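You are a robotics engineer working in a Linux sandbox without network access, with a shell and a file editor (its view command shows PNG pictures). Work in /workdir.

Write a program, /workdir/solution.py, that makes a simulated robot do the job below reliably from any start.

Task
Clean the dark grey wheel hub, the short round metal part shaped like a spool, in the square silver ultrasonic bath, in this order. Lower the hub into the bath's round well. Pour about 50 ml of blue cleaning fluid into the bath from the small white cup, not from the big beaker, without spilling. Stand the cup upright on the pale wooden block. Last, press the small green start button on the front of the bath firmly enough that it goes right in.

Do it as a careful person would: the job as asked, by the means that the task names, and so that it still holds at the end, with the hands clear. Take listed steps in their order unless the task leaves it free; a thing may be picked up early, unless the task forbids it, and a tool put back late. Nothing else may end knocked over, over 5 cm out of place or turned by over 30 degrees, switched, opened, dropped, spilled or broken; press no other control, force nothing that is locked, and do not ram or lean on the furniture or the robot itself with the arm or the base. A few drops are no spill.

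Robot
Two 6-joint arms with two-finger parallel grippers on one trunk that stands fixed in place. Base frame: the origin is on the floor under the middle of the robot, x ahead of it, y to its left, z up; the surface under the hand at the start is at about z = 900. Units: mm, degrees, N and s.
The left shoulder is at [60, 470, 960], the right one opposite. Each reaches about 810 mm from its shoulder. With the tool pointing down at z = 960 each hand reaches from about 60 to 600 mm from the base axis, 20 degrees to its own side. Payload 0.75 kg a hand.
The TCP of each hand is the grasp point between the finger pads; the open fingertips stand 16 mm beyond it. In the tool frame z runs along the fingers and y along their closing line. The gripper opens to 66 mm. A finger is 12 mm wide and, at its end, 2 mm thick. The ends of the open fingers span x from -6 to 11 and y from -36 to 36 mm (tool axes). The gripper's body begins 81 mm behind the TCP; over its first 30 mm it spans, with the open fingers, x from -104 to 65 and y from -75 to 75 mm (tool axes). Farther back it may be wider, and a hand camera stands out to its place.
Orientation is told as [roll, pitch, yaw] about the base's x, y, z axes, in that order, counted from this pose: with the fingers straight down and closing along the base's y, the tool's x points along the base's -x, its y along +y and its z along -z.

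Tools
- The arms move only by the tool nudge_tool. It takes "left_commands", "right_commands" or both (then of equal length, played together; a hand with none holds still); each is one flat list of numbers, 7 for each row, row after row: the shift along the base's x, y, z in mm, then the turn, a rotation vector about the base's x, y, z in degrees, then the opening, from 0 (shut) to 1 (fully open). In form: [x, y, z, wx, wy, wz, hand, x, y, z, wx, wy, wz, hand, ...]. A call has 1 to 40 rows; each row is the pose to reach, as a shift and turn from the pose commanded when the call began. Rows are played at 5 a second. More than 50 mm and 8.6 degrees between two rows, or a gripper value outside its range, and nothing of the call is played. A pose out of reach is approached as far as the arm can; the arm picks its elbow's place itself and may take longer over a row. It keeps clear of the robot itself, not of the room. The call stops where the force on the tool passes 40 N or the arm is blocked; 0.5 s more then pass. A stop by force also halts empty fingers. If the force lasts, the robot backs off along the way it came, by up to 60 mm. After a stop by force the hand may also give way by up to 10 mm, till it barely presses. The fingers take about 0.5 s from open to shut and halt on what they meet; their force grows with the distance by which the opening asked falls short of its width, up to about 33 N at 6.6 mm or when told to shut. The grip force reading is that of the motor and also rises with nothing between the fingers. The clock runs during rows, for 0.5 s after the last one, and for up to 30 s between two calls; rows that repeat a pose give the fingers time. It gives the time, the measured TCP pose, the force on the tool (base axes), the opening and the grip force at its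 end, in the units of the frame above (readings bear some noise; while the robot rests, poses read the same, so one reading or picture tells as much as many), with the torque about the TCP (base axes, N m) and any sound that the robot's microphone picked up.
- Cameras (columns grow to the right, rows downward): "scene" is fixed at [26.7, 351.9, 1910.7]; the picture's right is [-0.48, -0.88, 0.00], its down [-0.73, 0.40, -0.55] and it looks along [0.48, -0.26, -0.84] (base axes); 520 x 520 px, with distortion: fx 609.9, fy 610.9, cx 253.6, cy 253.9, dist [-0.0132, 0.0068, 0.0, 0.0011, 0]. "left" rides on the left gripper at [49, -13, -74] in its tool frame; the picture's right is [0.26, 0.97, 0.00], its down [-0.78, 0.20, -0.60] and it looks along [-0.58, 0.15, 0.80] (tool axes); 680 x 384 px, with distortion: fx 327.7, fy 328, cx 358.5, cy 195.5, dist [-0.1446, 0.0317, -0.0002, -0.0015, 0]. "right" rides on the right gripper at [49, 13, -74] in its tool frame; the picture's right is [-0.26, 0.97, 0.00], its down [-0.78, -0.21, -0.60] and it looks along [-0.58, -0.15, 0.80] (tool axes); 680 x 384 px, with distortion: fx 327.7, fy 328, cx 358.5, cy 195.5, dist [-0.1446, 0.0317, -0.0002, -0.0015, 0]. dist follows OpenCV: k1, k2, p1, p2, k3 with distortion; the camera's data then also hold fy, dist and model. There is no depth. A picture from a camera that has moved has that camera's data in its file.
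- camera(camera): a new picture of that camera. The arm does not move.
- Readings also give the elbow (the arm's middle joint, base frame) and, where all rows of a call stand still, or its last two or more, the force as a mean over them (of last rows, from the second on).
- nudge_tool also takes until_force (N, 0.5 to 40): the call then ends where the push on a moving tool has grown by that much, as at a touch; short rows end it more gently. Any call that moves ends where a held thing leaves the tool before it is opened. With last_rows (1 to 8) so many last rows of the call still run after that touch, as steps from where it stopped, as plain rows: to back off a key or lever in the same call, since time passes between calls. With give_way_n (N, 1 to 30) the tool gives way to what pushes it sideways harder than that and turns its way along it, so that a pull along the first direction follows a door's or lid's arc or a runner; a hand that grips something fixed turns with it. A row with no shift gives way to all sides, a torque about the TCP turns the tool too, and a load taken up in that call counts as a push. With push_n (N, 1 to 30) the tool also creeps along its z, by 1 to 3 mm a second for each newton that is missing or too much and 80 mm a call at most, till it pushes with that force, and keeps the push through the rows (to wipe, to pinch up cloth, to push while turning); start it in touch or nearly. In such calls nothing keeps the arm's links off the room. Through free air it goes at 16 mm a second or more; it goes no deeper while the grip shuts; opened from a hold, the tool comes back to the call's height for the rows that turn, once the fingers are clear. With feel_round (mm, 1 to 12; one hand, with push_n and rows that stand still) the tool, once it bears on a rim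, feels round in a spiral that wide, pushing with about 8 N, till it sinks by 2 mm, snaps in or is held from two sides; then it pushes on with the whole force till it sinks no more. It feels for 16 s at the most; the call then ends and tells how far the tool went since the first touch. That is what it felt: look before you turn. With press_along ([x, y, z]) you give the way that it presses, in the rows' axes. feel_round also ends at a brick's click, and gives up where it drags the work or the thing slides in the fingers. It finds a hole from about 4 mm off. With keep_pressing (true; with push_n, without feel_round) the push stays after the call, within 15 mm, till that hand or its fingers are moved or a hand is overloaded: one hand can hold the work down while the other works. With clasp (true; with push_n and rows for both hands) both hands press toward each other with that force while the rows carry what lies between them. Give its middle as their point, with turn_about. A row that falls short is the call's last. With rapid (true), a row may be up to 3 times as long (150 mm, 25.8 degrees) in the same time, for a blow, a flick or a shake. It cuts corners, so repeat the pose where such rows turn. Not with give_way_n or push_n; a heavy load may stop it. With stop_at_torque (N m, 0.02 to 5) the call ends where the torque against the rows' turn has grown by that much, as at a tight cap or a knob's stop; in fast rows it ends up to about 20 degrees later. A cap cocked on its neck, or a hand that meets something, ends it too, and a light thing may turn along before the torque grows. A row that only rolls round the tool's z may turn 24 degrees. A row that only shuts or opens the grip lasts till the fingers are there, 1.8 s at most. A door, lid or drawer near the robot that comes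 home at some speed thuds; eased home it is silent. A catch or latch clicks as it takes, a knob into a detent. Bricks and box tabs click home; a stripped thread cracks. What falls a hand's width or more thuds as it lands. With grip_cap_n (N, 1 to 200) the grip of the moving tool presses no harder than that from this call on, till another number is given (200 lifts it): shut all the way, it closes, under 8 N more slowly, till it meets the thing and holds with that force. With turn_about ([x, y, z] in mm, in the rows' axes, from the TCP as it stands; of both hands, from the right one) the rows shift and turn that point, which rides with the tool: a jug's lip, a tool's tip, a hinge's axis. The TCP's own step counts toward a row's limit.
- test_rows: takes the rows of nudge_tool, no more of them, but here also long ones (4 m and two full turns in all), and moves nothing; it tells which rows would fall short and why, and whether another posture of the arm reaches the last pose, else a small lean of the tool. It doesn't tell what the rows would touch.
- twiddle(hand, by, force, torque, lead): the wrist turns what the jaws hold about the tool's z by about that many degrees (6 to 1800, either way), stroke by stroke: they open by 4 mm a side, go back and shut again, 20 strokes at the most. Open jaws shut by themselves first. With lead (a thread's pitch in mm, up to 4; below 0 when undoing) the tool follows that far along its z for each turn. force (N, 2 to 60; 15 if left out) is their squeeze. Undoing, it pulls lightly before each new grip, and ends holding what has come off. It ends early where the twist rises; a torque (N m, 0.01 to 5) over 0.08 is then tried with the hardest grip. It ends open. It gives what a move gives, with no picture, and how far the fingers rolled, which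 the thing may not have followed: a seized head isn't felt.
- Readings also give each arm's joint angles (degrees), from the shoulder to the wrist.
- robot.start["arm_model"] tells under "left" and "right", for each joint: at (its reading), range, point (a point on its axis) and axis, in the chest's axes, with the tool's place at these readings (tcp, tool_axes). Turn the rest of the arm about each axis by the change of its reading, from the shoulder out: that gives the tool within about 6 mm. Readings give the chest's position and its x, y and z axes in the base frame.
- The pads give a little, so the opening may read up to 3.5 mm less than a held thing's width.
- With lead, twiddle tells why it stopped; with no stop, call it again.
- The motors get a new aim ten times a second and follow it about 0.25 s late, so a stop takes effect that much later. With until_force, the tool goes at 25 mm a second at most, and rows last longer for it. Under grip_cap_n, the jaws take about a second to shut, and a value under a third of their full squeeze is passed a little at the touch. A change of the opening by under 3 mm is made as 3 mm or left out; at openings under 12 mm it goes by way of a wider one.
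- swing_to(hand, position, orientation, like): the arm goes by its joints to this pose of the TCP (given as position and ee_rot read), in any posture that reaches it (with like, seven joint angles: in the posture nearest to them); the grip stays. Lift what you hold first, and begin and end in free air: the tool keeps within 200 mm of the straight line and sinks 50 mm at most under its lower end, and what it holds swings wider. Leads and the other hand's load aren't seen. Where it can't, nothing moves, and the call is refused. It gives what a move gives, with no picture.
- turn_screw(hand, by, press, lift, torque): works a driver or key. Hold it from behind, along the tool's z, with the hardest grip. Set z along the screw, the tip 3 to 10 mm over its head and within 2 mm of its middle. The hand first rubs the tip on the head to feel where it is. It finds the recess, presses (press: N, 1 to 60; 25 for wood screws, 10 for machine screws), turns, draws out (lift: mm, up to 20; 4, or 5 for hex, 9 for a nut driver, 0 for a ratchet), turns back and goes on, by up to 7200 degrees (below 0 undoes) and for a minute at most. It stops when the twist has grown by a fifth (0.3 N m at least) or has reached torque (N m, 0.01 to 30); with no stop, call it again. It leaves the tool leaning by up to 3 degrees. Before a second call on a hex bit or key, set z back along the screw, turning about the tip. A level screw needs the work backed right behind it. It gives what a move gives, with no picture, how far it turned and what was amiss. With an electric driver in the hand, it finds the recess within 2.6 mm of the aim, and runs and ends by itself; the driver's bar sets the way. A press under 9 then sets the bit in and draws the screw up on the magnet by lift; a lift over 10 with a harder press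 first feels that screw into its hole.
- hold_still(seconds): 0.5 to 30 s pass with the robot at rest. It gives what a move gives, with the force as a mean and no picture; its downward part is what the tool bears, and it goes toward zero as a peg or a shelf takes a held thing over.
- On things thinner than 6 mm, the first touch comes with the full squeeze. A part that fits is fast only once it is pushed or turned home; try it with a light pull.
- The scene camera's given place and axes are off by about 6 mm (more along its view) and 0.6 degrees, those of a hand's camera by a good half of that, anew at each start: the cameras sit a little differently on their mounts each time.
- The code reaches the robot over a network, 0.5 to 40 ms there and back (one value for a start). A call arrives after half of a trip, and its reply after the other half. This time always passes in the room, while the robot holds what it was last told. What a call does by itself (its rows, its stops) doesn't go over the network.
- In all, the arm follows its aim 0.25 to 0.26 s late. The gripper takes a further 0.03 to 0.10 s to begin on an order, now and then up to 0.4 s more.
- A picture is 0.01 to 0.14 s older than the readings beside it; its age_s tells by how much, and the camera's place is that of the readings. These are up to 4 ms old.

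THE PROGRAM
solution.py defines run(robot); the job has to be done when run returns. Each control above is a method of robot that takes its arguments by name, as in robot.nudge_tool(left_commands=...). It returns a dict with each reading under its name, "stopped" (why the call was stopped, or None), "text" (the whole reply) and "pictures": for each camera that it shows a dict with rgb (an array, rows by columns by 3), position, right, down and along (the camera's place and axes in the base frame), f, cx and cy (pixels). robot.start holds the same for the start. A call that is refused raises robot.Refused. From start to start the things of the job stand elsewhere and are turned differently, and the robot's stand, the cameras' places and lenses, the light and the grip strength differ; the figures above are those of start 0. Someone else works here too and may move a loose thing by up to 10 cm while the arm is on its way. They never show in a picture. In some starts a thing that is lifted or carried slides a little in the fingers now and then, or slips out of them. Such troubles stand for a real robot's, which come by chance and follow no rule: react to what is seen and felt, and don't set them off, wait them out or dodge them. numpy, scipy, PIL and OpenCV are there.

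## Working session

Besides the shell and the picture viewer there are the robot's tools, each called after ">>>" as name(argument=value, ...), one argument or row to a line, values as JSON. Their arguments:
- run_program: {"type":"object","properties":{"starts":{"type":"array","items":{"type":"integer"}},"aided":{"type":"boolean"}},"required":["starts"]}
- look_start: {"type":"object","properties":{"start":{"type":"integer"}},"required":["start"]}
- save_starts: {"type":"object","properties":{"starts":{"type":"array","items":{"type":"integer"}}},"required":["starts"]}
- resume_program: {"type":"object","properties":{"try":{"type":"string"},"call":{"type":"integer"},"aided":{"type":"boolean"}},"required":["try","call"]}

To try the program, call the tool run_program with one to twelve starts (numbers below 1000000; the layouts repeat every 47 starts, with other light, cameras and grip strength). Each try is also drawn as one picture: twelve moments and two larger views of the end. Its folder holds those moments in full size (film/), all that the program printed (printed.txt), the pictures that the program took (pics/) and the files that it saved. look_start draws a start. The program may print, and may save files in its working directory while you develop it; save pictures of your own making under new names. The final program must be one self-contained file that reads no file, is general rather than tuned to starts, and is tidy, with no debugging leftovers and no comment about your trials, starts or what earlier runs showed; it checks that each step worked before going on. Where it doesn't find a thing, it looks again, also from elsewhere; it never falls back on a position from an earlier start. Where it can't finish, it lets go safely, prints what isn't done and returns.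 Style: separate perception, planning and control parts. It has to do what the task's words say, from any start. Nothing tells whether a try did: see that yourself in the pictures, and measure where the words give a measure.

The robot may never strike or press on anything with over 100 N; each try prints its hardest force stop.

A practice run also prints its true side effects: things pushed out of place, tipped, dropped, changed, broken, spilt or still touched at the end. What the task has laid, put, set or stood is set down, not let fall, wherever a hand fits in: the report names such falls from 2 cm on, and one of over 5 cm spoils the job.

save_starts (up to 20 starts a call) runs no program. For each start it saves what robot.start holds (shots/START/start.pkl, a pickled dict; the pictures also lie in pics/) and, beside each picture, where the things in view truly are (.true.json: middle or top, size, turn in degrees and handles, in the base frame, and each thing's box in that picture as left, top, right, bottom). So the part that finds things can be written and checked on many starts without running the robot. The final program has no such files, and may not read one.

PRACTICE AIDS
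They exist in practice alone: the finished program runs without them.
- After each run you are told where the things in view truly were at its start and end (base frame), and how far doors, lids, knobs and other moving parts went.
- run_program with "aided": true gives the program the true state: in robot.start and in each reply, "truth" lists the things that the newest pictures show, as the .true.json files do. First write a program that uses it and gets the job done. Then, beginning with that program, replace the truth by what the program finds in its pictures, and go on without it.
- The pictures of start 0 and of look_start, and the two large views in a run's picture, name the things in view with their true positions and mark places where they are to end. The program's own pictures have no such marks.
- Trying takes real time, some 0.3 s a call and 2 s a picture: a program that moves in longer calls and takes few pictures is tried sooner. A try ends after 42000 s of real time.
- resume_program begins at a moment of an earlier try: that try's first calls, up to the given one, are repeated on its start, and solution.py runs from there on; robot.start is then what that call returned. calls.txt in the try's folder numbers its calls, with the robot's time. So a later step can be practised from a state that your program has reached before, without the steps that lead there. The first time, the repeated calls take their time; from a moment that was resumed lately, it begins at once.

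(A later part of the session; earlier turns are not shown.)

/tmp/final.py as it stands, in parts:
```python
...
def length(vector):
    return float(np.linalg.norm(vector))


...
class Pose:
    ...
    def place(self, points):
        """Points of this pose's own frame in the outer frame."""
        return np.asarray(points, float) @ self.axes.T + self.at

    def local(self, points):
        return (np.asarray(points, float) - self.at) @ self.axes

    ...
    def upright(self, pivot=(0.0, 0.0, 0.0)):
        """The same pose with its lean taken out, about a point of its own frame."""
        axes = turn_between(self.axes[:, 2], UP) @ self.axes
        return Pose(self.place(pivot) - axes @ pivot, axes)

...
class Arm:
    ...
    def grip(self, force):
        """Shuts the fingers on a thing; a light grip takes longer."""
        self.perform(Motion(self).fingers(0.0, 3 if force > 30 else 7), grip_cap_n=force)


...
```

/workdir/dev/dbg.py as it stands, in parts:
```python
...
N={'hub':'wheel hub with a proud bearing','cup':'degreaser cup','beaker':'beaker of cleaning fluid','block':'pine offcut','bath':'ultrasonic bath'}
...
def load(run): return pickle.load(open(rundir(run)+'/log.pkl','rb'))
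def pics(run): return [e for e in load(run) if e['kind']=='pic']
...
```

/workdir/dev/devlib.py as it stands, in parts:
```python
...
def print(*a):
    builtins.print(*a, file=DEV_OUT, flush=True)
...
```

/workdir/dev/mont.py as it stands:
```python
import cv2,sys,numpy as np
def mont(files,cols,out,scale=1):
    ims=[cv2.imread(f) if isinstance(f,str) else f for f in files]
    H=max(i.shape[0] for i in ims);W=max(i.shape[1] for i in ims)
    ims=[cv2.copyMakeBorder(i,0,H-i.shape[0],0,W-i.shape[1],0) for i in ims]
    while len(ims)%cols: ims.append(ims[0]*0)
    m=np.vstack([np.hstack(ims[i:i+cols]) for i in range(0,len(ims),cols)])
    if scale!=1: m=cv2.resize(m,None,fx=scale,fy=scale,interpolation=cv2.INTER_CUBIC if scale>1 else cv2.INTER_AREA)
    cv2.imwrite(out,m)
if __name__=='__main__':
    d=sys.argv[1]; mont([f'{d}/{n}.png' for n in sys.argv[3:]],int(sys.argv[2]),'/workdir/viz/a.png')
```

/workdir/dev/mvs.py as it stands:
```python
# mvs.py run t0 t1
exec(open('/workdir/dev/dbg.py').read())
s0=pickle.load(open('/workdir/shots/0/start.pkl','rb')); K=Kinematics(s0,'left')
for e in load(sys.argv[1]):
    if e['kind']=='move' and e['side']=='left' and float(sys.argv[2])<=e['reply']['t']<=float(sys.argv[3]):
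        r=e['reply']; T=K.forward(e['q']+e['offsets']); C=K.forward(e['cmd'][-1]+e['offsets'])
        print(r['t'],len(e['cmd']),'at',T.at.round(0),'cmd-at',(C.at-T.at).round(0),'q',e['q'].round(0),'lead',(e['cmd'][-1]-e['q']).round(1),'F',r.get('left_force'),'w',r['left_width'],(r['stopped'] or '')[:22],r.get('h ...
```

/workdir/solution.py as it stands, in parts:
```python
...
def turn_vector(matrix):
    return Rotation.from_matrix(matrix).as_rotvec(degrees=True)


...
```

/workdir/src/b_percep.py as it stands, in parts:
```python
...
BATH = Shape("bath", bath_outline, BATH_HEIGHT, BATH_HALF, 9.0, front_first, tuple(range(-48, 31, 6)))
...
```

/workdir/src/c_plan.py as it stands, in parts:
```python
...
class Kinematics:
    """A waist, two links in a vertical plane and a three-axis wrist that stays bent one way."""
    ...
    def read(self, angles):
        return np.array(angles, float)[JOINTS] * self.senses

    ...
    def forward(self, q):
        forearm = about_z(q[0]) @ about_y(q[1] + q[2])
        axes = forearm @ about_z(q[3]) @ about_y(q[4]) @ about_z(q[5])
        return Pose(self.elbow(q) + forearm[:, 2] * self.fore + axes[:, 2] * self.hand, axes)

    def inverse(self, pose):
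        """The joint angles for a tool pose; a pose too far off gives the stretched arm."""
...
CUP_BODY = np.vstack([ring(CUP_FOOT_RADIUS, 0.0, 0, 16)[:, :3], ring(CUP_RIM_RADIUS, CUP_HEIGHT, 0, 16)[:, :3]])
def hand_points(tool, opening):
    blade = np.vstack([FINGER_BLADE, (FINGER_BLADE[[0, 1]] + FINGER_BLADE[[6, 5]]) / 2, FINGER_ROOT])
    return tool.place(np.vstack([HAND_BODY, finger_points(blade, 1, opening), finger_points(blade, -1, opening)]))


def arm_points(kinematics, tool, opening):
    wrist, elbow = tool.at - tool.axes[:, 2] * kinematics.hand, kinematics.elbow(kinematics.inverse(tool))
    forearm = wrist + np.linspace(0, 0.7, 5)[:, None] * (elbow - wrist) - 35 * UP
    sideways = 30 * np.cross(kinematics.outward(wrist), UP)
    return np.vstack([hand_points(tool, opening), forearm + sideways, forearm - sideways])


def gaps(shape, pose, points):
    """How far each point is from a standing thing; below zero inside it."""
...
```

```bash
cd /workdir; cat src/b_percep.py
```

```text
# ----------------------------------------------------------------------------
# Perception: pictures
# ----------------------------------------------------------------------------

# Colour mixes in which the inner side of an edge is the higher one.
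BRIGHT, DARK, WOOD, GREEN, EITHER = range(5)
MIXES = np.array([[0.33, 0.34, 0.33], [-0.33, -0.34, -0.33], [1.2, 0.0, -0.9],
                  [-1.0, 2.0, -1.0], [0.33, 0.34, 0.33]], np.float32)
FAINT_EDGE = 0.02
NOISE_FLOOR = 25.0


class View:
    """A picture with its camera's model and a mask of what the fingers hide."""

    def __init__(self, picture):
        self.rgb = np.asarray(picture["rgb"], np.float32)
        self.smooth = cv2.GaussianBlur(self.rgb, (0, 0), 0.7)
        u, _, v = np.linalg.svd(np.array([picture[k] for k in ("right", "down", "along")], float).T)
        self.pose = Pose(np.array(picture["position"], float), u @ v)
        self.focal = np.array([picture["f"], picture.get("fy", picture["f"])], float)
        self.centre = np.array([picture["cx"], picture["cy"]], float)
        self.dist = [float(k) for k in picture.get("dist", [0.0] * 5)]
        self.free = np.zeros(self.rgb.shape[:2], np.uint8)
        self.free[3:-3, 3:-3] = 1
        self.gradients = {}

    def project(self, points):
        seen = self.pose.local(points)
        depth = np.maximum(seen[..., 2], 1.0)
        x, y = np.clip(seen[..., 0] / depth, -3, 3), np.clip(seen[..., 1] / depth, -3, 3)
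        k1, k2, p1, p2, k3 = self.dist
        r = x * x + y * y
        gain = 1 + r * (k1 + r * (k2 + r * k3))
        return np.stack([x * gain + 2 * p1 * x * y + p2 * (r + 2 * x * x),
                         y * gain + p1 * (r + 2 * y * y) + 2 * p2 * x * y], -1) * self.focal + self.centre

    def index(self, pixels):
        """Rows and columns; pixels off the picture go to its masked border."""
        rows, columns = self.free.shape
        return (np.clip(pixels[..., 1] + 0.5, 0, rows - 1).astype(int),
                np.clip(pixels[..., 0] + 0.5, 0, columns - 1).astype(int))

    def shows(self, pixels):
        return self.free[self.index(pixels)] > 0

    def hide(self, points):
        """Masks the convex hull of these points."""
        hull = cv2.convexHull(np.clip(self.project(points), -5000, 5000).astype(np.int32))
        cv2.fillConvexPoly(self.free, hull, 0)

    def scale(self, point):
        """Pixels per mm at this point."""
        return self.focal[0] / max(length(point - self.pose.at), 40.0)

    def sample(self, pixels):
        """RGB at fractional pixels."""
        where = [pixels[..., 1], pixels[..., 0]]
        return np.stack([map_coordinates(self.smooth[..., k], where, order=1, mode="nearest")
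                         for k in range(3)], -1)

    def edge_directions(self, mix, blur):
        """The gradient of a colour mix as complex numbers, of size 1 at clear edges."""
        if (mix, blur) not in self.gradients:
            rows, columns = np.gradient(cv2.GaussianBlur(np.log(self.smooth + NOISE_FLOOR) @ MIXES[mix], (0, 0), blur))
            gradient = (columns + 1j * rows) * math.hypot(blur, 1.0)
            self.gradients[mix, blur] = (gradient / np.hypot(np.abs(gradient), 2 * FAINT_EDGE) * self.free).astype(np.complex64)
        return self.gradients[mix, blur]


# ----------------------------------------------------------------------------
# Perception: outlines
#
# An outline is an array with a row for each sample of a visible edge: the
# point, the edge's direction (inner side to the left, as seen) and the colour
# mix.  The functions take the camera's place in the thing's own frame, whose
# origin is the middle of its foot.
# ----------------------------------------------------------------------------

HAND_SHADE = 155.0  # a thing nearer than this to the hand's camera may lie in the hand's shade


def ring(radius, z, mix, count=36):
    angles = (np.arange(count) + 0.5) * 2 * np.pi / count
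    c, s, one = np.cos(angles), np.sin(angles), np.ones(count)
    return np.c_[radius * c, radius * s, z * one, -s, c, 0 * one, mix * one]


def line(start, end, mix, count):
    start, end = np.array(start, float), np.array(end, float)
    shares = (np.arange(count)[:, None] + 1.0) / (count + 1)
    return np.c_[start + shares * (end - start), np.tile(unit(end - start), (count, 1)), np.full(count, mix)]


def reversed_edge(edge):
    return edge * [1, 1, 1, -1, -1, -1, 1]


def facing(edge, eye, taper=0.0):
    """Which samples of a ring lie on the side of a cone that faces the eye."""
    normals = np.c_[unit(edge[:, :2]), np.full(len(edge), -taper)]
    return ((eye - edge[:, :3]) * normals).sum(1) > 0


def cone_sides(foot_radius, foot_z, top_radius, top_z, eye, mix, count):
    """The two straight edges that a cone shows, unless they are seen nearly end on."""
    radius_at_eye = foot_radius + (top_radius - foot_radius) * (eye[2] - foot_z) / (top_z - foot_z)
    if radius_at_eye >= 0.85 * length(eye[:2]):
        return np.zeros((0, 7))
    half = math.degrees(math.acos(max(radius_at_eye / length(eye[:2]), -1.0)))
    right, left = (about_z(bearing_of(eye) + a)[:, 0] for a in (half, -half))
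    return np.vstack([line(right * foot_radius + UP * foot_z, right * top_radius + UP * top_z, mix, count),
                      line(left * top_radius + UP * top_z, left * foot_radius + UP * foot_z, mix, count)])


def passes_at(points, eye, z):
    """How far from the axis the sight lines of points cross a height; inf if they do not."""
    share = (z - points[:, 2]) / np.maximum(eye[2] - points[:, 2], 1e-6)
    radius = np.linalg.norm(points[:, :2] + share[:, None] * (eye[:2] - points[:, :2]), axis=1)
    return np.where((share > 1e-6) & (share < 1), radius, np.inf)


def hub_outline(eye):
    flange, under = ring(HUB_RADIUS, 42.0, EITHER, 48), ring(HUB_RADIUS, 38.0, EITHER)
    foot = ring(HUB_RADIUS, 4.0, EITHER)
    shoulder, seat = ring(22.0, HUB_SHOULDER_Z, EITHER, 24), ring(BEARING_RADIUS, HUB_SHOULDER_Z, EITHER, 20)
    outline = np.vstack([
        flange, under[facing(under, eye)], foot, shoulder[facing(shoulder, eye)], seat[facing(seat, eye)],
        cone_sides(21.0, 6.0, 21.0, 36.0, eye, EITHER, 5),
        ring(BEARING_RADIUS, HUB_TOP_Z, EITHER, 20), ring(13.3, HUB_TOP_Z, DARK, 24),
        ring(9.2, HUB_TOP_Z, BRIGHT, 14), ring(6.5, HUB_TOP_Z, DARK, 16)])
    for radius, z in ((21.0, 14), (21.0, 26), (HUB_RADIUS, 38), (HUB_RADIUS, 42), (22.0, HUB_SHOULDER_Z),
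                      (BEARING_RADIUS, 50), (BEARING_RADIUS, HUB_TOP_Z)):
        outline = outline[passes_at(outline, eye, z) > radius - 0.3]
    return outline


def vessel_outline(eye, foot_radius, rim_radius, height):
    taper = (rim_radius - foot_radius) / height
    rim, foot = ring(rim_radius, height, BRIGHT, 72), ring(foot_radius, 0.0, EITHER)
    near = facing(rim, eye, taper)
    before_wall = (length(eye[:2]) > rim_radius) & (rim[:, :2] @ unit(eye[:2]) > rim_radius / 2)
    rim[near if length(eye) > HAND_SHADE else ~before_wall, 6] = EITHER
    return np.vstack([rim[~near], rim[near][::2], foot[facing(foot, eye, taper)],
                      cone_sides(foot_radius, 0.0, rim_radius, height, eye, EITHER, 12)])


def cup_outline(eye):
    return vessel_outline(eye, CUP_FOOT_RADIUS, CUP_RIM_RADIUS, CUP_HEIGHT)


def beaker_outline(eye):
    return vessel_outline(eye, BEAKER_FOOT_RADIUS, BEAKER_RIM_RADIUS, BEAKER_HEIGHT)


def box_sides(half, eye):
    """For each side of a box, counter-clockwise from the -x side: its two foot corners and if it shows."""
    corners = np.array([[-1, 1, 0], [-1, -1, 0], [1, -1, 0], [1, 1, 0]]) * [half[0], half[1], 0.0]
    pairs = zip(corners, np.roll(corners, -1, 0))
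    return [(a, b, np.dot(eye - a, np.cross(b - a, UP)) > 0) for a, b in pairs]


def block_outline(eye):
    sides, top, edges = box_sides(BLOCK_HALF, eye), UP * BLOCK_HEIGHT, []
    for k, (a, b, shows) in enumerate(sides):
        count = int(length(b - a) / 7)
        edges.append(line(a + top, b + top, BRIGHT if shows else WOOD, count))
        if shows:
            edges.append(line(a, b, WOOD, count // 2))
        if shows != sides[k - 1][2]:
            edges.append(line(a + top, a, WOOD, 3) if shows else line(a, a + top, WOOD, 3))
    return np.vstack(edges)


def button_outline(eye):
    """In the bath's frame."""
    seat = Pose(np.r_[PANEL_X, BUTTON[1:]], about_y(-90))
    eye, proud = seat.local(eye), PANEL_X - BUTTON[0] - 1
    face, foot = ring(BUTTON_RADIUS - 0.3, proud, GREEN, 24), ring(BUTTON_RADIUS, 0.0, GREEN, 24)
    outline = np.vstack([face[~facing(face, eye)], foot[facing(foot, eye)]])
    return np.c_[seat.place(outline[:, :3]), outline[:, 3:6] @ seat.axes.T, outline[:, 6]]


def bath_outline(eye):
    """The bath's front faces its own -x."""
    sides, top, edges = box_sides((BATH_HALF, BATH_HALF), eye), UP * BATH_TOP_Z, []
    above = eye[2] > BATH_HEIGHT + 10
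    if above:
        floor = ring(WELL_FLOOR_RADIUS, WELL_FLOOR_Z, EITHER, 30)
        edges += [ring(WELL_RADIUS, BATH_HEIGHT, EITHER, 48), floor[passes_at(floor, eye, BATH_HEIGHT) < WELL_RADIUS - 3]]
    for k, (a, b, shows) in enumerate(sides):
        if shows or above:
            edges.append(line(a + top, b + top, DARK if k == 0 and shows and above else EITHER, 20 if k == 0 else 12))
        if (shows or sides[k - 1][2]) and unit(eye - a - top)[2] < 0.93:
            edges.append(line(a + top / 2, a + top, EITHER, 6))
    if unit(eye - [PANEL_X, 0, BUTTON[2]])[0] < -0.2:
        (right, left), (low, high) = DISPLAY_Y, DISPLAY_Z
        corners = [(PANEL_X, y, z) for y, z in ((left, low), (right, low), (right, high), (left, high))]
        edges += [line(corners[k - 1], corners[k], GREEN, 8 if k % 2 else 4) for k in range(4)]
        edges += [line((PANEL_X + 1.5, BATH_HALF, 5.5), (PANEL_X + 1.5, -BATH_HALF, 5.5), BRIGHT, 14), button_outline(eye)]
    return np.vstack(edges)


def colours_at(view, pose, points):
    pixels = view.project(pose.place(points))
    return view.sample(pixels[view.shows(pixels)])


def any_looks(view, pose):
    return 1.0


def front_first(view, pose):
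    """The bath's square top fits four ways round; its front is the side toward the robot."""
    return float(-52 < bearing_of(pose.axes[:, 0]) < 36)


def wood_colour(view, pose):
    """How much of the block's top is pale yellow."""
    shares = np.linspace(-0.85, 0.85, 7)
    points = [(x * BLOCK_HALF[0], y * BLOCK_HALF[1], BLOCK_HEIGHT) for x in shares for y in shares]
    red, green, blue = colours_at(view, pose, points).T
    return float(np.mean((blue < 0.85 * red) & (green > 0.66 * red) & (red > 110))) if len(red) else 0.0


def white_rim(radius, height):
    def share(view, pose):
        colours = colours_at(view, pose, ring(radius - 1.5, height - 0.5, BRIGHT)[:, :3])
        least = 35 if length(view.pose.at - pose.at) < HAND_SHADE else 80
        white = (colours.min(1) > 0.7 * colours.max(1)) & (colours.max(1) > least)
        return float(white.mean()) if len(white) else 0.0
    return share


@dataclass(frozen=True)
class Shape:
    name: str
    outline: object
    height: float
    radius: float  # of a circle within its foot
    grain: float  # step of the search for it
    likeness: object = any_looks  # from 0 to 1, by what the outline does not tell
    yaws: tuple = (0.0,)

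    @property
    def pivot(self):
        return UP * self.height


HUB = Shape("hub", hub_outline, HUB_TOP_Z, HUB_RADIUS, 3.0)
CUP = Shape("cup", cup_outline, CUP_HEIGHT, CUP_FOOT_RADIUS, 5.0, white_rim(CUP_RIM_RADIUS, CUP_HEIGHT))
BEAKER = Shape("beaker", beaker_outline, BEAKER_HEIGHT, BEAKER_FOOT_RADIUS, 7.0, white_rim(BEAKER_RIM_RADIUS, BEAKER_HEIGHT))
BLOCK = Shape("block", block_outline, BLOCK_HEIGHT, BLOCK_HALF[1], 9.0, wood_colour, tuple(range(0, 180, 10)))
BATH = Shape("bath", bath_outline, BATH_HEIGHT, BATH_HALF, 9.0, front_first, tuple(range(-48, 31, 6)))


# ----------------------------------------------------------------------------
# Perception: finding and fitting
# ----------------------------------------------------------------------------

@dataclass(frozen=True)
class Sighting:
    pose: Pose
    support: float = 0.0  # share of the outline in view that has an edge under it
    in_view: float = 0.0  # share of the outline that the picture can show
    doubt: np.ndarray = None  # how far the pose may be off in each of its six freedoms

    @property
    def evidence(self):
        return self.support * math.sqrt(self.in_view)


def trace(view, pose, outline):
    """The outline's pixels and its inward normals there."""
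    pixels = view.project(pose.place(outline[:, :3]))
    along = unit(view.project(pose.place(outline[:, :3] + 0.1 * outline[:, 3:6])) - pixels)
    return pixels, np.c_[along[:, 1], -along[:, 0]]


def nearest_edges(view, pixels, normals, mixes, reach):
    """Along each normal, the offset in pixels and the strength of the likeliest edge."""
    steps = np.arange(-math.ceil(reach) - 1, math.ceil(reach) + 1.1, 0.5)
    places = pixels[:, None] + steps[None, :, None] * normals[:, None]
    colours = view.sample(places)
    tones = (colours * MIXES[mixes][:, None]).sum(2) / (colours.mean((1, 2))[:, None] + NOISE_FLOOR)
    slopes = (tones[:, 4:] - tones[:, :-4]) / 2
    slopes[mixes == EITHER] = np.abs(slopes[mixes == EITHER])
    steps = steps[2:-2]
    peaks = np.zeros_like(slopes, bool)
    peaks[:, 1:-1] = (slopes[:, 1:-1] >= slopes[:, :-2]) & (slopes[:, 1:-1] > slopes[:, 2:])
    peaks &= view.shows(places[:, 2:-2])
    merit = np.sqrt(np.maximum(slopes, 0)) * peaks * np.exp(-(steps / reach) ** 2)
    best, rows = np.clip(merit.argmax(1), 1, len(steps) - 2), np.arange(len(pixels))
    before, at, after = (slopes[rows, best + k] for k in (-1, 0, 1))
    fraction = np.clip(0.5 * (after - before) / np.maximum(2 * at - before - after, 1e-6), -0.5, 0.5)
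    return steps[best] + 0.5 * fraction, np.where(merit.max(1) > 0, at, 0.0)


def fit(view, outline_of, pivot, guess, spread, reach):
    """Moves a pose till its outline lies on the picture's edges.

    spread is how far the guess may be off in each of its six freedoms (mm and
    degrees), reach how far from the outline edges are looked for at first (pixels).
    """
    six, spread = np.zeros(6), np.array(spread, float)
    for span in [max(reach * 0.7 ** k, 2.0) for k in range(8)]:
        pose = guess.nudged(six, pivot)
        outline = outline_of(pose.local(view.pose.at))
        pixels, normals = trace(view, pose, outline)
        shown = view.shows(pixels)
        if shown.sum() < 12:
            return Sighting(pose, doubt=spread)
        outline, pixels, normals = outline[shown], pixels[shown], normals[shown]
        offsets, strengths = nearest_edges(view, pixels, normals, outline[:, 6].astype(int), span)
        slopes = np.stack([((view.project(guess.nudged(six + 0.05 * step, pivot).place(outline[:, :3])) - pixels)
                            * normals).sum(1) / 0.05 for step in np.eye(6)], 1)
        trust, change = np.clip(strengths / FAINT_EDGE - 0.5, 0, 1.5), np.zeros(6)
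        for width in (span, span / 2, span / 3, span / 3):
            weights = 0.3 * trust / (1 + ((offsets - slopes @ change) / width) ** 2) ** 2
            covariance = np.linalg.inv((slopes.T * weights) @ slopes + np.diag(spread ** -2))
            change = covariance @ ((slopes.T * weights) @ offsets - six * spread ** -2)
        six += change
    tolerance = np.clip(0.35 * view.scale(pose.place(pivot)), 1.0, 1.6)
    hits = (np.abs(offsets - slopes @ change) < tolerance) * np.clip(strengths / FAINT_EDGE - 0.5, 0, 1)
    return Sighting(guess.nudged(six, pivot), float(hits.mean()), float(shown.mean()), np.sqrt(np.diag(covariance)))


def edge_scores(view, shape, pose, places, blur):
    """How well a thing's outline, turned as in this pose, follows the picture's edges at each of these places."""
    outline, scores = shape.outline(pose.local(view.pose.at))[::2], 0.0
    normals = trace(view, pose, outline)[1] @ [1, -1j]
    rows, columns = view.index(view.project(places[..., None, :] + outline[:, :3] @ pose.axes.T))
    for mix in np.unique(outline[:, 6]).astype(int):
        chosen = outline[:, 6] == mix
        agreement = view.edge_directions(mix, blur)[rows[..., chosen], columns[..., chosen]] * normals[chosen]
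        scores = scores + (agreement ** 2 if mix == EITHER else agreement).real.sum(-1) / len(outline)
    return scores


def candidates(view, shape, low, high, heights, yaws, things):
    """The upright poses in a rectangle, clear of the other known things, whose outlines best follow the picture's edges."""
    blur = max(0.4 * shape.grain * view.scale(np.r_[(low + high) / 2, heights[0] + shape.height]), 0.5)
    tile = int(100 / shape.grain)
    xs, ys = (np.arange(a, b + 1, shape.grain) for a, b in zip(low, high))
    scores = np.zeros((len(heights), len(yaws), len(xs), len(ys)), np.float32)
    for h, w, i, j in np.ndindex(len(heights), len(yaws), -(-len(xs) // tile), -(-len(ys) // tile)):
        part = (slice(i * tile, (i + 1) * tile), slice(j * tile, (j + 1) * tile))
        grid = np.stack(np.meshgrid(xs[part[0]], ys[part[1]], [heights[h]], indexing="ij"), -1)[:, :, 0]
        scores[h, w, part[0], part[1]] = edge_scores(view, shape, standing(*grid.mean((0, 1)), yaws[w]), grid, blur)
    for other, pose in things.items():
        if other is not shape and abs(pose.at[2] - heights[0]) < 25:
            scores[:, :, np.hypot(xs[:, None] - pose.at[0], ys - pose.at[1]) < 0.8 * (shape.radius + other.radius)] = -1
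    poses = []
    for _ in range(6):
        h, w, i, j = np.unravel_index(scores.argmax(), scores.shape)
        poses.append(standing(xs[i], ys[j], heights[h], yaws[w]))
        scores[:, :, max(i - 2, 0):i + 3, max(j - 2, 0):j + 3] = -1
    return poses


SCENE_SPREAD = (50, 50, 1.5, 0.3, 0.3, 20)
HAND_SPREAD = (50, 50, 12, 3, 3, 20)
HELD_SPREAD = (4, 4, 4, 5, 5, 0.1)
SEEN, WELL_SEEN, SURELY_SEEN = 0.5, 0.7, 0.8  # bounds for a sighting's support


def refine(view, shape, guess, spread, reach):
    sighting = fit(view, shape.outline, shape.pivot, guess, spread, reach)
    return replace(sighting, support=sighting.support * min(1.0, shape.likeness(view, sighting.pose) / 0.8))


def search(view, shape, things, low, high, heights, spread, yaws=None):
    """The best sighting of a thing that stands in a rectangle at one of these heights."""
    guesses = candidates(view, shape, np.array(low, float), np.array(high, float), heights, yaws or shape.yaws, things)
    sightings = [refine(view, shape, guess, spread, 1.5 + 1.2 * shape.grain * view.scale(guess.place(shape.pivot)))
                 for guess in guesses]
    return best_seen(sightings)


def best_seen(sightings):
    return max(sightings, key=lambda sighting: sighting.evidence)


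def locate(view, shape, things, believed, around, spread, yaws=None):
    """A sighting of a standing thing where it is believed to be or, failing that, within some mm of there."""
    reach = 2 + 6 * view.scale(believed.place(shape.pivot))
    sighting = refine(view, shape, believed, spread, reach)
    if sighting.support > SURELY_SEEN and sighting.pose.lean < 3.0:
        return sighting
    heights = believed.at[2] + (np.array([0.0, -1.5, 1.5]) * spread[2] if spread[2] > 5 else np.zeros(1))
    low, high = believed.at[:2] - around, believed.at[:2] + around
    sighting = best_seen([sighting, search(view, shape, things, low, high, heights, spread, yaws)])
    for _ in range(2):
        if 0.6 * SEEN < sighting.support < 0.9:
            guess = sighting.pose.upright(shape.pivot)
            sighting = best_seen([sighting] + [refine(view, shape, guess.shifted(shape.grain * shift), spread, reach)
                                               for shift in np.vstack([np.eye(3), -np.eye(3)])])
    return sighting


def new_in_well(before, after, bath):
    """Where something dark has come into the well between two pictures of a fixed camera; None if nothing has."""
    points = lattice(range(-64, 65, 4), range(-64, 65, 4), (WELL_FLOOR_Z,))
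    points = bath.upright().place(points[np.linalg.norm(points[:, :2], axis=1) < 65])
    first, last = (np.log(view.sample(view.project(points + HUB_RADIUS * UP)).mean(1) + NOISE_FLOOR) for view in (before, after))
    darker = last - first < np.percentile(last - first, 60) - 0.3
    return standing(*points[darker].mean(0)) if darker.mean() > 0.1 else None


def locate_held(view, shape, tool, grip):
    """A sighting of a thing in the hand, which may have slid between the fingers or swung about their closing line."""
    believed = tool @ grip.inverse()
    scale = view.scale(believed.place(shape.pivot))

    def guesses():
        yield believed, np.divide(HELD_SPREAD, 8), 3
        yield believed, HELD_SPREAD, 4 * scale
        slides, ranked = lattice(range(-24, 25, 2), (0,), range(-24, 25, 2)) @ tool.axes.T, []
        slides = slides[np.linalg.norm(slides, axis=1) < 25]
        for swing in range(-30, 31, 6):
            swung = believed.nudged(np.r_[0, 0, 0, swing * tool.axes[:, 1]], grip.at)
            scores = edge_scores(view, shape, swung, swung.at + slides, scale)
            ranked += [(scores[k], swung.shifted(slides[k])) for k in np.argsort(-scores)[:4:3]]
        for _, guess in sorted(ranked, key=lambda pair: -pair[0]):
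            yield guess, HELD_SPREAD, 3 * scale

    best = Sighting(believed)
    for guess in guesses():
        sighting = refine(view, shape, *guess)
        between_fingers = abs(tool.local(sighting.pose.at)[1]) < 8
        if between_fingers and sighting.support > best.support + 0.03:
            best = sighting
        if best.support > SURELY_SEEN:
            break
    return best


# ----------------------------------------------------------------------------
# Perception: the hand in its own camera
# ----------------------------------------------------------------------------

FULL_OPENING = 66.0
FINGER_TIP_X, FINGER_TIP_Z = (-2.0, 8.5), 16.0
# Corners of a finger in the tool frame, with y counted from its tip's inner face.
FINGER_BLADE = np.array([[-2, 0, 16], [8.5, 0, 16], [8.5, 2.5, 16], [-19.5, 4.6, -35], [21, 4.6, -35],
                         [21.5, 19, -35], [-19.5, 19, -35]], float)
FINGER_ROOT = np.array([[x, y, z] for y in (1.5, 34.0) for x, z in ((24.5, -38), (29, -48), (29, -62), (-26, -52))])


def finger_points(corners, side, opening):
    return (corners + [0, opening / 2, 0]) * [1, side, 1]


def fingers_outline(opening):
    corners = np.array([[-19.5, 5.0, -35], [-2, 0.4, 16], [8.5, 0.4, 16], [8, 2.3, 16], [17, 13, -20]])
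    edges = []
    for side in (1, -1):
        a, b, c, d, e = finger_points(corners, side, opening)
        edge = np.vstack([line(a, b, DARK, 24), line(b, c, DARK, 7), line(d, e, DARK, 20)])
        edges.append(reversed_edge(edge) if side > 0 else edge)
    return np.vstack(edges)


def locate_fingers(view, tool):
    """A sighting of the tool by its open fingers, which tells where the camera truly sits on the hand."""
    outline, pivot, steps = fingers_outline(FULL_OPENING), tool.local(view.pose.at), (-9, -3, 3, 9)

    def fitted(guess):
        return fit(view, lambda eye: outline, pivot, guess, (6, 6, 6, 0.35, 0.35, 0.35), 14)

    return max((fitted(tool.shifted(shift)) for shift in lattice(steps, steps, steps)), key=lambda sighting: sighting.support)


def hide_fingers(view, tool, opening):
    for side in (1, -1):
        for corners in (FINGER_BLADE, FINGER_ROOT):
            view.hide(tool.place(finger_points(corners, side, opening)))
    view.free = cv2.erode(view.free, np.ones((7, 7), np.uint8))


# ----------------------------------------------------------------------------
# Perception: the fluid in the cup
# ----------------------------------------------------------------------------

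def cup_bore(z):
    """The cup's inner radius at a height."""
    return CUP_FOOT_RADIUS - CUP_WALL + (CUP_RIM_RADIUS - CUP_FOOT_RADIUS) * z / CUP_HEIGHT


def cup_lining():
    """Points that cover the inside of the cup."""
    wall = [ring(cup_bore(z), z, 0, 120)[:, :3] for z in np.arange(CUP_FLOOR + 0.5, CUP_HEIGHT - 1, 0.5)]
    floor = [ring(r, CUP_FLOOR, 0, int(4 * r) + 1)[:, :3] for r in np.arange(0.5, cup_bore(0), 1.0)]
    return np.vstack(wall + floor)


def fluid_volume(up, level):
    """The ml in the cup below the plane up . point = level, in the cup's frame."""
    slices = np.linspace(CUP_FLOOR, CUP_HEIGHT, 137)
    z = (slices[1:] + slices[:-1]) / 2
    radius = cup_bore(z)
    chord = np.clip((level - up[2] * z) / max(length(up[:2]), 1e-6) / radius, -1, 1)
    areas = radius ** 2 * (np.pi - np.arccos(chord) + chord * np.sqrt(1 - chord ** 2))
    return float(areas.sum() * (slices[1] - slices[0]) / 1000)


def volume_kept(tilt):
    """The ml that stay in the cup at this tilt."""
    up = about_y(-tilt) @ UP
    return fluid_volume(up, up @ [cup_bore(CUP_HEIGHT), 0, CUP_HEIGHT])


def tilt_keeping(volume):
    tilts = np.arange(95.0, 0.0, -1.0)
    return float(np.interp(volume, [volume_kept(tilt) + 1e-6 * (95 - tilt) for tilt in tilts], tilts))


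def measure_fluid(view, cup):
    """The ml below the level that parts the cup's blue inside from its white inside; None if that is hidden."""
    points, up = cup_lining(), cup.axes[2]
    pixels = view.project(cup.place(points))
    seen = view.shows(pixels) & (passes_at(points, cup.local(view.pose.at), CUP_HEIGHT) < cup_bore(CUP_HEIGHT) - 2)
    if seen.sum() < 500:
        return None
    heights, red = points[seen] @ up, view.sample(pixels[seen])[:, 0]
    wet = np.clip((0.55 - red / max(np.percentile(red, 85), 80.0)) / 0.3, 0, 1)
    order = np.argsort(heights)
    return fluid_volume(up, heights[order][np.cumsum(wet[order] - 0.5).argmax()])
```

```bash
cd /workdir; python3 dev/mvs.py 38.967 138 168; python3 - <<'EOF'
exec(open('/workdir/dev/dbg.py').read())
for k,e in enumerate(pics('38.967')):
    if k>38:
        T={t['name']:t for t in e['truth'] or []}
        print(k,e['camera'],e['t'],[ (n,T[N[n]]['centre']) for n in ('bath','hub','cup') if N[n] in T])
EOF
```

```text
138.3 38 at [ 668.  141. 1099.] cmd-at [ 1.  2. 13.] q [-34.  46.  26.  22.  60. 149.] lead [ 0.1 -0.2 -1.3  0.3  0.  -0. ] F [-20.6, 14.2, -7.7] w 58.9  
142.6 16 at [ 698.  124. 1086.] cmd-at [ 1.  2. 16.] q [-26.  49.  26. -10.  47. 155.] lead [ 0.2 -0.6 -0.9 -0.6 -0.4  0.4] F [-26.9, 11.7, -7.4] w 58.9  
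143.6 2 at [ 700.  125. 1090.] cmd-at [-6.  4. 47.] q [-26.  49.  26. -11.  46. 154.] lead [ 0.2 -2.9 -1.1 -0.4 -0.1 -0. ] F [6.1, -3.6, -6.5] w 58.9  
148.8 22 at [ 585.  259. 1193.] cmd-at [-9.  4. 25.] q [-26.  31.  26.  12.  90. 161.] lead [-0.1 -2.2 -0.6  0.2  0.2  0.1] F [0.9, 1.0, -7.2] w 58.6  
153.5 21 at [ 320.  -52. 1004.] cmd-at [ 2. -1.  6.] q [-70.  21.  84.  32.  38. 133.] lead [ 0.2 -0.2 -0.4 -0.1 -0.2  0.5] F [1.3, -1.9, 6.4] w 58.6  
155.1 5 at [327. -52. 958.] cmd-at [ 1.  2. -5.] q [-69.  24.  88.  39.  32. 126.] lead [ 0.2  0.2  0.4  0.  -0.3 -0.2] F [-0.4, -3.8, 11.1] w 58.6  
157.1 7 at [ 274.   -1. 1007.] cmd-at [-0. -1. 26.] q [-71.  14.  87.  18.  53. 144.] lead [-0.1 -2.2 -0.9  0.1  0.1 -0.2] F [1.3, -1.2, -9.0] w 66.1  
162.0 22 at [516. 103. 971.] cmd-at [ 2. -0.  4.] q [-51.  27.  87.  66.  44. -91.] lead [ 0.1 -0.1 -0.2  0.6 -0.  -0.2] F [1.5, -3.1, 3.8] w 66.1  
163.3 3 at [545. 101. 970.] cmd-at [ 3. -2.  9.] q [-49.  30.  81.  63.  43. -85.] lead [ 0.1 -0.2 -1.1 -0.  -0.1  0.2] F [-13.5, 13.0, 0.6] w 66.1  
165.8 8 at [597.  97. 946.] cmd-at [ 8.  3. 11.] q [-44.  39.  70.  58.  41. -78.] lead [ 0.6 -0.2 -1.1  0.5 -0.1 -0.1] F [-21.4, 15.1, 0.5] w 0.0  click
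167.8 7 at [ 548.   98. 1046.] cmd-at [-1.  4. 35.] q [-48.  27.  71.  52.  50. -69.] lead [ 0.2 -2.9 -0.6  0.1 -0.1  0. ] F [-0.9, -0.1, -8.4] w 0.0  
39 left 138.3 [('bath', [688.0, 165.0, 970.0]), ('hub', [656.0, 150.0, 996.0]), ('cup', [676.0, 146.0, 1108.0])]
40 right 15.3 [('bath', [688.0, 165.0, 970.0]), ('hub', [656.0, 150.0, 996.0]), ('cup', [676.0, 146.0, 1108.0])]
41 right 15.3 [('bath', [688.0, 165.0, 970.0]), ('hub', [656.0, 150.0, 996.0]), ('cup', [676.0, 146.0, 1108.0])]
42 left 143.6 [('bath', [688.0, 165.0, 970.0]), ('hub', [656.0, 150.0, 996.0]), ('cup', [709.0, 133.0, 1098.0])]
43 left 153.5 [('bath', [715.0, 164.0, 970.0]), ('hub', [678.0, 152.0, 996.0]), ('cup', [327.0, -55.0, 1015.0])]
44 right 15.3 [('bath', [715.0, 164.0, 970.0]), ('hub', [678.0, 152.0, 996.0]), ('cup', [327.0, -55.0, 1015.0])]
45 right 15.3 [('bath', [715.0, 164.0, 970.0]), ('hub', [678.0, 152.0, 996.0]), ('cup', [332.0, -55.0, 969.0])]
46 left 162.0 [('bath', [715.0, 164.0, 970.0]), ('hub', [678.0, 152.0, 996.0]), ('cup', [332.0, -55.0, 969.0])]
47 left 163.3 [('bath', [715.0, 164.0, 970.0]), ('hub', [678.0, 152.0, 996.0]), ('cup', [332.0, -55.0, 969.0])]
```

```bash
cd /workdir; ls runs/038_start967/film; cat > dev/clr.py <<'EOF'
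exec(open('/workdir/dev/dbg.py').read())
run,t0,t1=sys.argv[1],float(sys.argv[2]),float(sys.argv[3])
L=load(run); bath=None; grip=None
for e in L:
    if e['kind']=='pic':
        for f in e['fits']:
            if f[0]=='bath' and e['camera']!='scene' and f[5]=='' : bath=Pose(f[1],f[2]).upright(BATH.pivot)
            if f[0]=='cup' and f[5]=='held': grip=Pose(f[1],f[2]).inverse()@Pose(*e['tool'])
    if e['kind']=='move' and t0<=e['reply']['t']<=t1:
        s0=pickle.load(open('/workdir/shots/0/start.pkl','rb')); K=Kinematics(s0,e['side'])
        print(e['reply']['t'],{k:v for k,v in e['reply'].items() if k in('heard','stopped')},'sag',e['sag'].round(1),'off',e['offsets'].round(1),'bath',bath.at.round(0))
        for c in e['cmd']:
            tool=K.forward(c-e['sag']+e['offsets']); cup=tool@grip.inverse(); hp=hand_points(tool,58); g=gaps(BATH,bath,hp)
            print(c.round(0),tool.at.round(0),'hand %.0f'%g.min(),tool.local(hp[g.argmin()]).round(0),'cup %.0f'%gaps(BATH,bath,cup.place(CUP_BODY)).min(),'lean %.0f'%cup.lean,'arm %.0f'%gaps(BATH,bath,arm_points(K,tool,58)[len(hp):]).min())
EOF
python3 dev/clr.py 38.967 143 154
```

```text
00_0s.png
01_11s.png
02_24s.png
03_36s.png
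04_51s.png
05_64s.png
06_87s.png
07_101s.png
08_117s.png
09_138s.png
10_157s.png
11_168s.png
143.6 {'stopped': None} sag [ 0.1 -1.7 -1.  -0.4 -0.4  0.1] off [-0.  -0.2 -0.3 -1.4 -0.3  1.7] bath [689. 160. 900.]
[-26.  46.  25. -12.  46. 154.] [ 697.  127. 1106.] hand 28 [-98. -22. -87.] cup 48 lean 34 arm 126
[-26.  46.  25. -12.  46. 154.] [ 697.  127. 1106.] hand 28 [-98. -22. -87.] cup 48 lean 34 arm 126
148.8 {'stopped': None} sag [-0.  -1.8 -1.  -0.2  0.1  0.2] off [-0.  -0.1 -0.3 -1.4 -0.6  1.5] bath [689. 160. 900.]
[-26.  48.  25. -11.  46. 155.] [ 700.  125. 1090.] hand 14 [-98. -22. -87.] cup 33 lean 33 arm 113
[-26.  48.  25. -11.  46. 151.] [ 700.  125. 1090.] hand 17 [-98. -22. -87.] cup 33 lean 36 arm 113
[-26.  48.  25. -11.  46. 146.] [ 700.  125. 1090.] hand 22 [-98. -22. -87.] cup 32 lean 40 arm 113
[-26.  48.  25. -11.  46. 138.] [ 700.  125. 1090.] hand 19 [-32. -75. -78.] cup 32 lean 45 arm 113
[-26.  48.  25. -11.  46. 129.] [ 700.  125. 1090.] hand 17 [-32. -75. -78.] cup 31 lean 51 arm 113
[-26.  48.  25. -11.  46. 120.] [ 700.  125. 1090.] hand 16 [-32. -75. -78.] cup 30 lean 57 arm 113
[-26.  48.  25. -11.  46. 113.] [ 700.  125. 1090.] hand 18 [-32. -75. -78.] cup 30 lean 63 arm 113
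[-26.  48.  25. -11.  46. 108.] [ 700.  125. 1090.] hand 19 [-32. -75. -78.] cup 29 lean 66 arm 113
[-26.  48.  25. -11.  46. 104.] [ 700.  125. 1090.] hand 21 [-32. -75. -78.] cup 29 lean 68 arm 113
[-26.  48.  25. -11.  46. 104.] [ 700.  125. 1090.] hand 21 [-32. -75. -78.] cup 29 lean 68 arm 113
[-26.  48.  25. -11.  46. 104.] [ 700.  125. 1090.] hand 21 [-32. -75. -78.] cup 29 lean 68 arm 113
[-26.  48.  25. -11.  46. 104.] [ 700.  125. 1090.] hand 21 [-32. -75. -78.] cup 29 lean 68 arm 113
[-26.  48.  25. -11.  46. 111.] [ 700.  125. 1090.] hand 18 [-32. -75. -78.] cup 30 lean 64 arm 113
[-26.  48.  25. -11.  46. 122.] [ 700.  125. 1090.] hand 16 [-32. -75. -78.] cup 30 lean 56 arm 113
[-26.  48.  25. -11.  46. 128.] [ 700.  125. 1090.] hand 16 [-32. -75. -78.] cup 31 lean 52 arm 113
[-26.  45.  25. -10.  49. 130.] [ 693.  132. 1109.] hand 37 [-32. -75. -78.] cup 52 lean 49 arm 135
[-26.  44.  25.  -7.  53. 133.] [ 684.  141. 1117.] hand 49 [-26. -63. -52.] cup 67 lean 43 arm 152
[-26.  41.  25.  -4.  60. 138.] [ 669.  158. 1130.] hand 69 [-26. -63. -52.] cup 76 lean 35 arm 179
[-26.  37.  25.   1.  69. 145.] [ 648.  183. 1147.] hand 87 [ -2. -29.  16.] cup 77 lean 24 arm 213
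[-26.  34.  25.   6.  77. 151.] [ 624.  213. 1166.] hand 104 [ -2. -29.  16.] cup 93 lean 15 arm 247
[-26.  31.  25.  10.  85. 157.] [ 601.  239. 1182.] hand 124 [ -2. -29.  16.] cup 111 lean 9 arm 275
[-26.  29.  25.  13.  90. 161.] [ 583.  259. 1195.] hand 139 [-2. 29. 16.] cup 123 lean 9 arm 296
153.5 {'stopped': None} sag [-0.  -1.8 -1.  -0.2  0.1  0.2] off [-0.  -0.1 -0.3 -1.4 -0.6  1.5] bath [689. 160. 900.]
[-26.  27.  25.  14.  94. 164.] [ 571.  272. 1203.] hand 146 [-2. 29. 16.] cup 130 lean 10 arm 309
[-26.  26.  25.  15.  96. 165.] [ 564.  280. 1208.] hand 151 [-2. 29. 16.] cup 134 lean 12 arm 317
[-26.  26.  25.  15.  96. 165.] [ 564.  280. 1208.] hand 151 [-2. 29. 16.] cup 134 lean 12 arm 317
[-26.  26.  25.  15.  96. 165.] [ 564.  280. 1208.] hand 151 [-2. 29. 16.] cup 134 lean 12 arm 317
[-26.  28.  27.  16.  92. 164.] [ 579.  273. 1187.] hand 129 [-2. 29. 16.] cup 113 lean 12 arm 294
[-26.  28.  31.  16.  85. 162.] [ 596.  266. 1173.] hand 116 [-2. 29. 16.] cup 102 lean 9 arm 276
[-26.  28.  37.  16.  76. 160.] [ 617.  256. 1155.] hand 99 [-2. 29. 16.] cup 86 lean 5 arm 248
[-26.  28.  41.  17.  69. 158.] [ 630.  248. 1141.] hand 86 [-2. 29. 16.] cup 73 lean 2 arm 227
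[-26.  28.  44.  17.  65. 157.] [ 638.  243. 1131.] hand 77 [ -2. -29.  16.] cup 65 lean 0 arm 213
[-28.  26.  45.  17.  64. 156.] [ 624.  224. 1145.] hand 90 [ -2. -29.  16.] cup 78 lean 1 arm 228
[-31.  25.  47.  18.  64. 156.] [ 609.  198. 1143.] hand 88 [ -2. -29.  16.] cup 76 lean 1 arm 231
[-35.  24.  50.  18.  62. 154.] [ 584.  160. 1140.] hand 85 [ -2. -29.  16.] cup 73 lean 1 arm 237
[-41.  22.  53.  19.  61. 153.] [ 546.  112. 1135.] hand 83 [ -2. -29.  16.] cup 69 lean 1 arm 251
[-49.  20.  57.  20.  59. 151.] [ 494.   60. 1130.] hand 100 [ -2. -29.  16.] cup 81 lean 1 arm 274
[-57.  19.  60.  22.  58. 149.] [ 432.   11. 1124.] hand 144 [  9. -32.  16.] cup 137 lean 1 arm 308
[-64.  17.  64.  23.  57. 147.] [ 368.  -26. 1118.] hand 207 [  9. -31.  16.] cup 205 lean 1 arm 347
[-69.  16.  68.  24.  54. 145.] [ 321.  -48. 1105.] hand 253 [  9. -32.  16.] cup 254 lean 1 arm 375
[-69.  19.  76.  27.  46. 140.] [ 322.  -52. 1037.] hand 234 [ 24. -63. -38.] cup 250 lean 1 arm 348
[-69.  20.  81.  30.  41. 136.] [ 322.  -51. 1007.] hand 231 [ 24. -63. -38.] cup 247 lean 1 arm 340
[-69.  21.  83.  32.  38. 133.] [322. -51. 985.] hand 231 [ 25. -63. -38.] cup 246 lean 1 arm 337
[-69.  21.  83.  32.  38. 133.] [322. -51. 985.] hand 231 [ 25. -63. -38.] cup 246 lean 1 arm 337
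```

```bash
cd /workdir; cat > dev/shifts.py <<'EOF'
exec(open('/workdir/dev/dbg.py').read())
for d in sorted(glob.glob('/workdir/runs/0*')):
    if int(d.split('/')[-1][:3])<int(sys.argv[1]): continue
    try: L=load(d)
    except Exception: continue
    last={}; t=0; out=[]; held=None
    for e in L:
        if e['kind']=='move': t=e['reply']['t']
        if e['kind']=='pic' and e['truth']:
            T={x['name']:x for x in e['truth']}
            for n in ('bath','block','beaker','cup','hub'):
                if N[n] in T:
                    c=np.array(T[N[n]]['centre'])
                    if n in last and length(c-last[n][0])>9 and abs(c[2]-last[n][0][2])<2 and c[2]<(975 if n=='bath' or n=='beaker' else 937): out.append('%s %s t%.0f-%.0f yaw%+.0f'%(n,(c-last[n][0])[:2].astype(int),last[n][1],t,T[N[n]]['yaw']-last[n][2]))
                    last[n]=c,t,T[N[n]]['yaw']
    if out: print(d.split('/')[-1],'end %.0f'%t,out)
EOF
python3 dev/shifts.py 20
```

```text
021_start13 end 146 ['hub [ 32 -48] t22-26 yaw-2']
021_start8 end 121 ['hub [-18 -88] t20-23 yaw+4']
023_start2 end 139 ['hub [-45 -46] t20-23 yaw-2']
024_start13 end 165 ['hub [46 89] t25-32 yaw+0']
024_start20 end 128 ['hub [ -5 -59] t20-23 yaw+1']
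024_start24 end 204 ['cup [81  3] t53-56 yaw+317']
024_start27 end 180 ['bath [17 -1] t158-167 yaw-1']
025_start11 end 142 ['hub [ 40 -46] t22-26 yaw+1']
025_start13 end 137 ['hub [65 17] t26-30 yaw-2']
025_start27 end 122 ['bath [20 -1] t100-109 yaw+0']
025_start8 end 128 ['hub [ 26 -71] t22-25 yaw-2']
027_start12 end 144 ['hub [-27 -52] t22-26 yaw-2']
027_start31 end 123 ['bath [15  2] t29-32 yaw-3', 'cup [49 30] t29-32 yaw-33']
028_start37 end 206 ['hub [ 97 -15] t31-33 yaw+0']
030_start31 end 130 ['hub [ 63 -25] t28-30 yaw-1']
035_start42 end 161 ['hub [ 40 -36] t24-28 yaw-5']
035_start46 end 142 ['hub [ 42 -80] t37-40 yaw-3']
035_start93 end 261 ['hub [ 55 -31] t34-37 yaw+1']
036_start940 end 160 ['hub [  6 -60] t27-29 yaw-2']
036_start941 end 164 ['hub [-5 19] t31-46 yaw+3', 'hub [-3 21] t66-81 yaw+5', 'hub [-2 23] t94-109 yaw+6']
036_start942 end 160 ['hub [ 30 -49] t25-32 yaw+0']
036_start947 end 124 ['hub [78 11] t21-25 yaw+2']
036_start951 end 156 ['hub [-25  48] t21-26 yaw+2', 'hub [-13  25] t26-32 yaw-2']
038_start967 end 168 ['hub [ 65 -52] t30-34 yaw+2', 'bath [27 -1] t144-154 yaw+1']
```

```bash
cd /workdir; tail -16 runs/038_start967/calls.txt | cut -c1-150; python3 - <<'EOF'
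exec(open('/workdir/dev/dbg.py').read())
L=[e for e in load('38.967') if e['kind']=='move' and 143<=e['reply']['t']<=154]
K=Kinematics(pickle.load(open('/workdir/shots/27/start.pkl','rb')),'left')
cmds=np.vstack([L[0]['cmd'][-1:],L[1]['cmd'],L[2]['cmd']]); poses=[K.forward(c) for c in cmds]
calls=[]
cuts=[0,2,4,6,9,12,15,18,22,26,31]
for a,b in zip(cuts,cuts[1:]):
    calls.append([float(round(x,3)) for p in poses[a+1:b+1] for x in np.r_[p.at-poses[a].at,turn_vector(p.axes@poses[a].axes.T),0]])
open('/workdir/solution.py','w').write('''
CALLS=%r
def run(robot):
    for k,c in enumerate(CALLS):
        r=robot.nudge_tool(left_commands=c,rapid=True)
        p=robot.camera(camera="right")
        print(k,r['t'],r['left_position'],r['left_force'],r['left_wrist_torque'],[t['centre'] for t in p['truth'] if t['name']=='ultrasonic bath'])
    raise SystemError("experiment only")
'''%calls)
EOF
```

```text
100 142.6 s nudge_tool
101 143.6 s nudge_tool
102 143.6 s camera
103 148.8 s nudge_tool
104 153.5 s nudge_tool
105 153.5 s camera
106 153.6 s camera
107 155.1 s nudge_tool
108 157.1 s nudge_tool
109 162.0 s nudge_tool
110 162.0 s camera
111 162.1 s camera
112 163.3 s nudge_tool
113 163.3 s camera
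114 165.8 s nudge_tool
115 167.8 s nudge_tool
```

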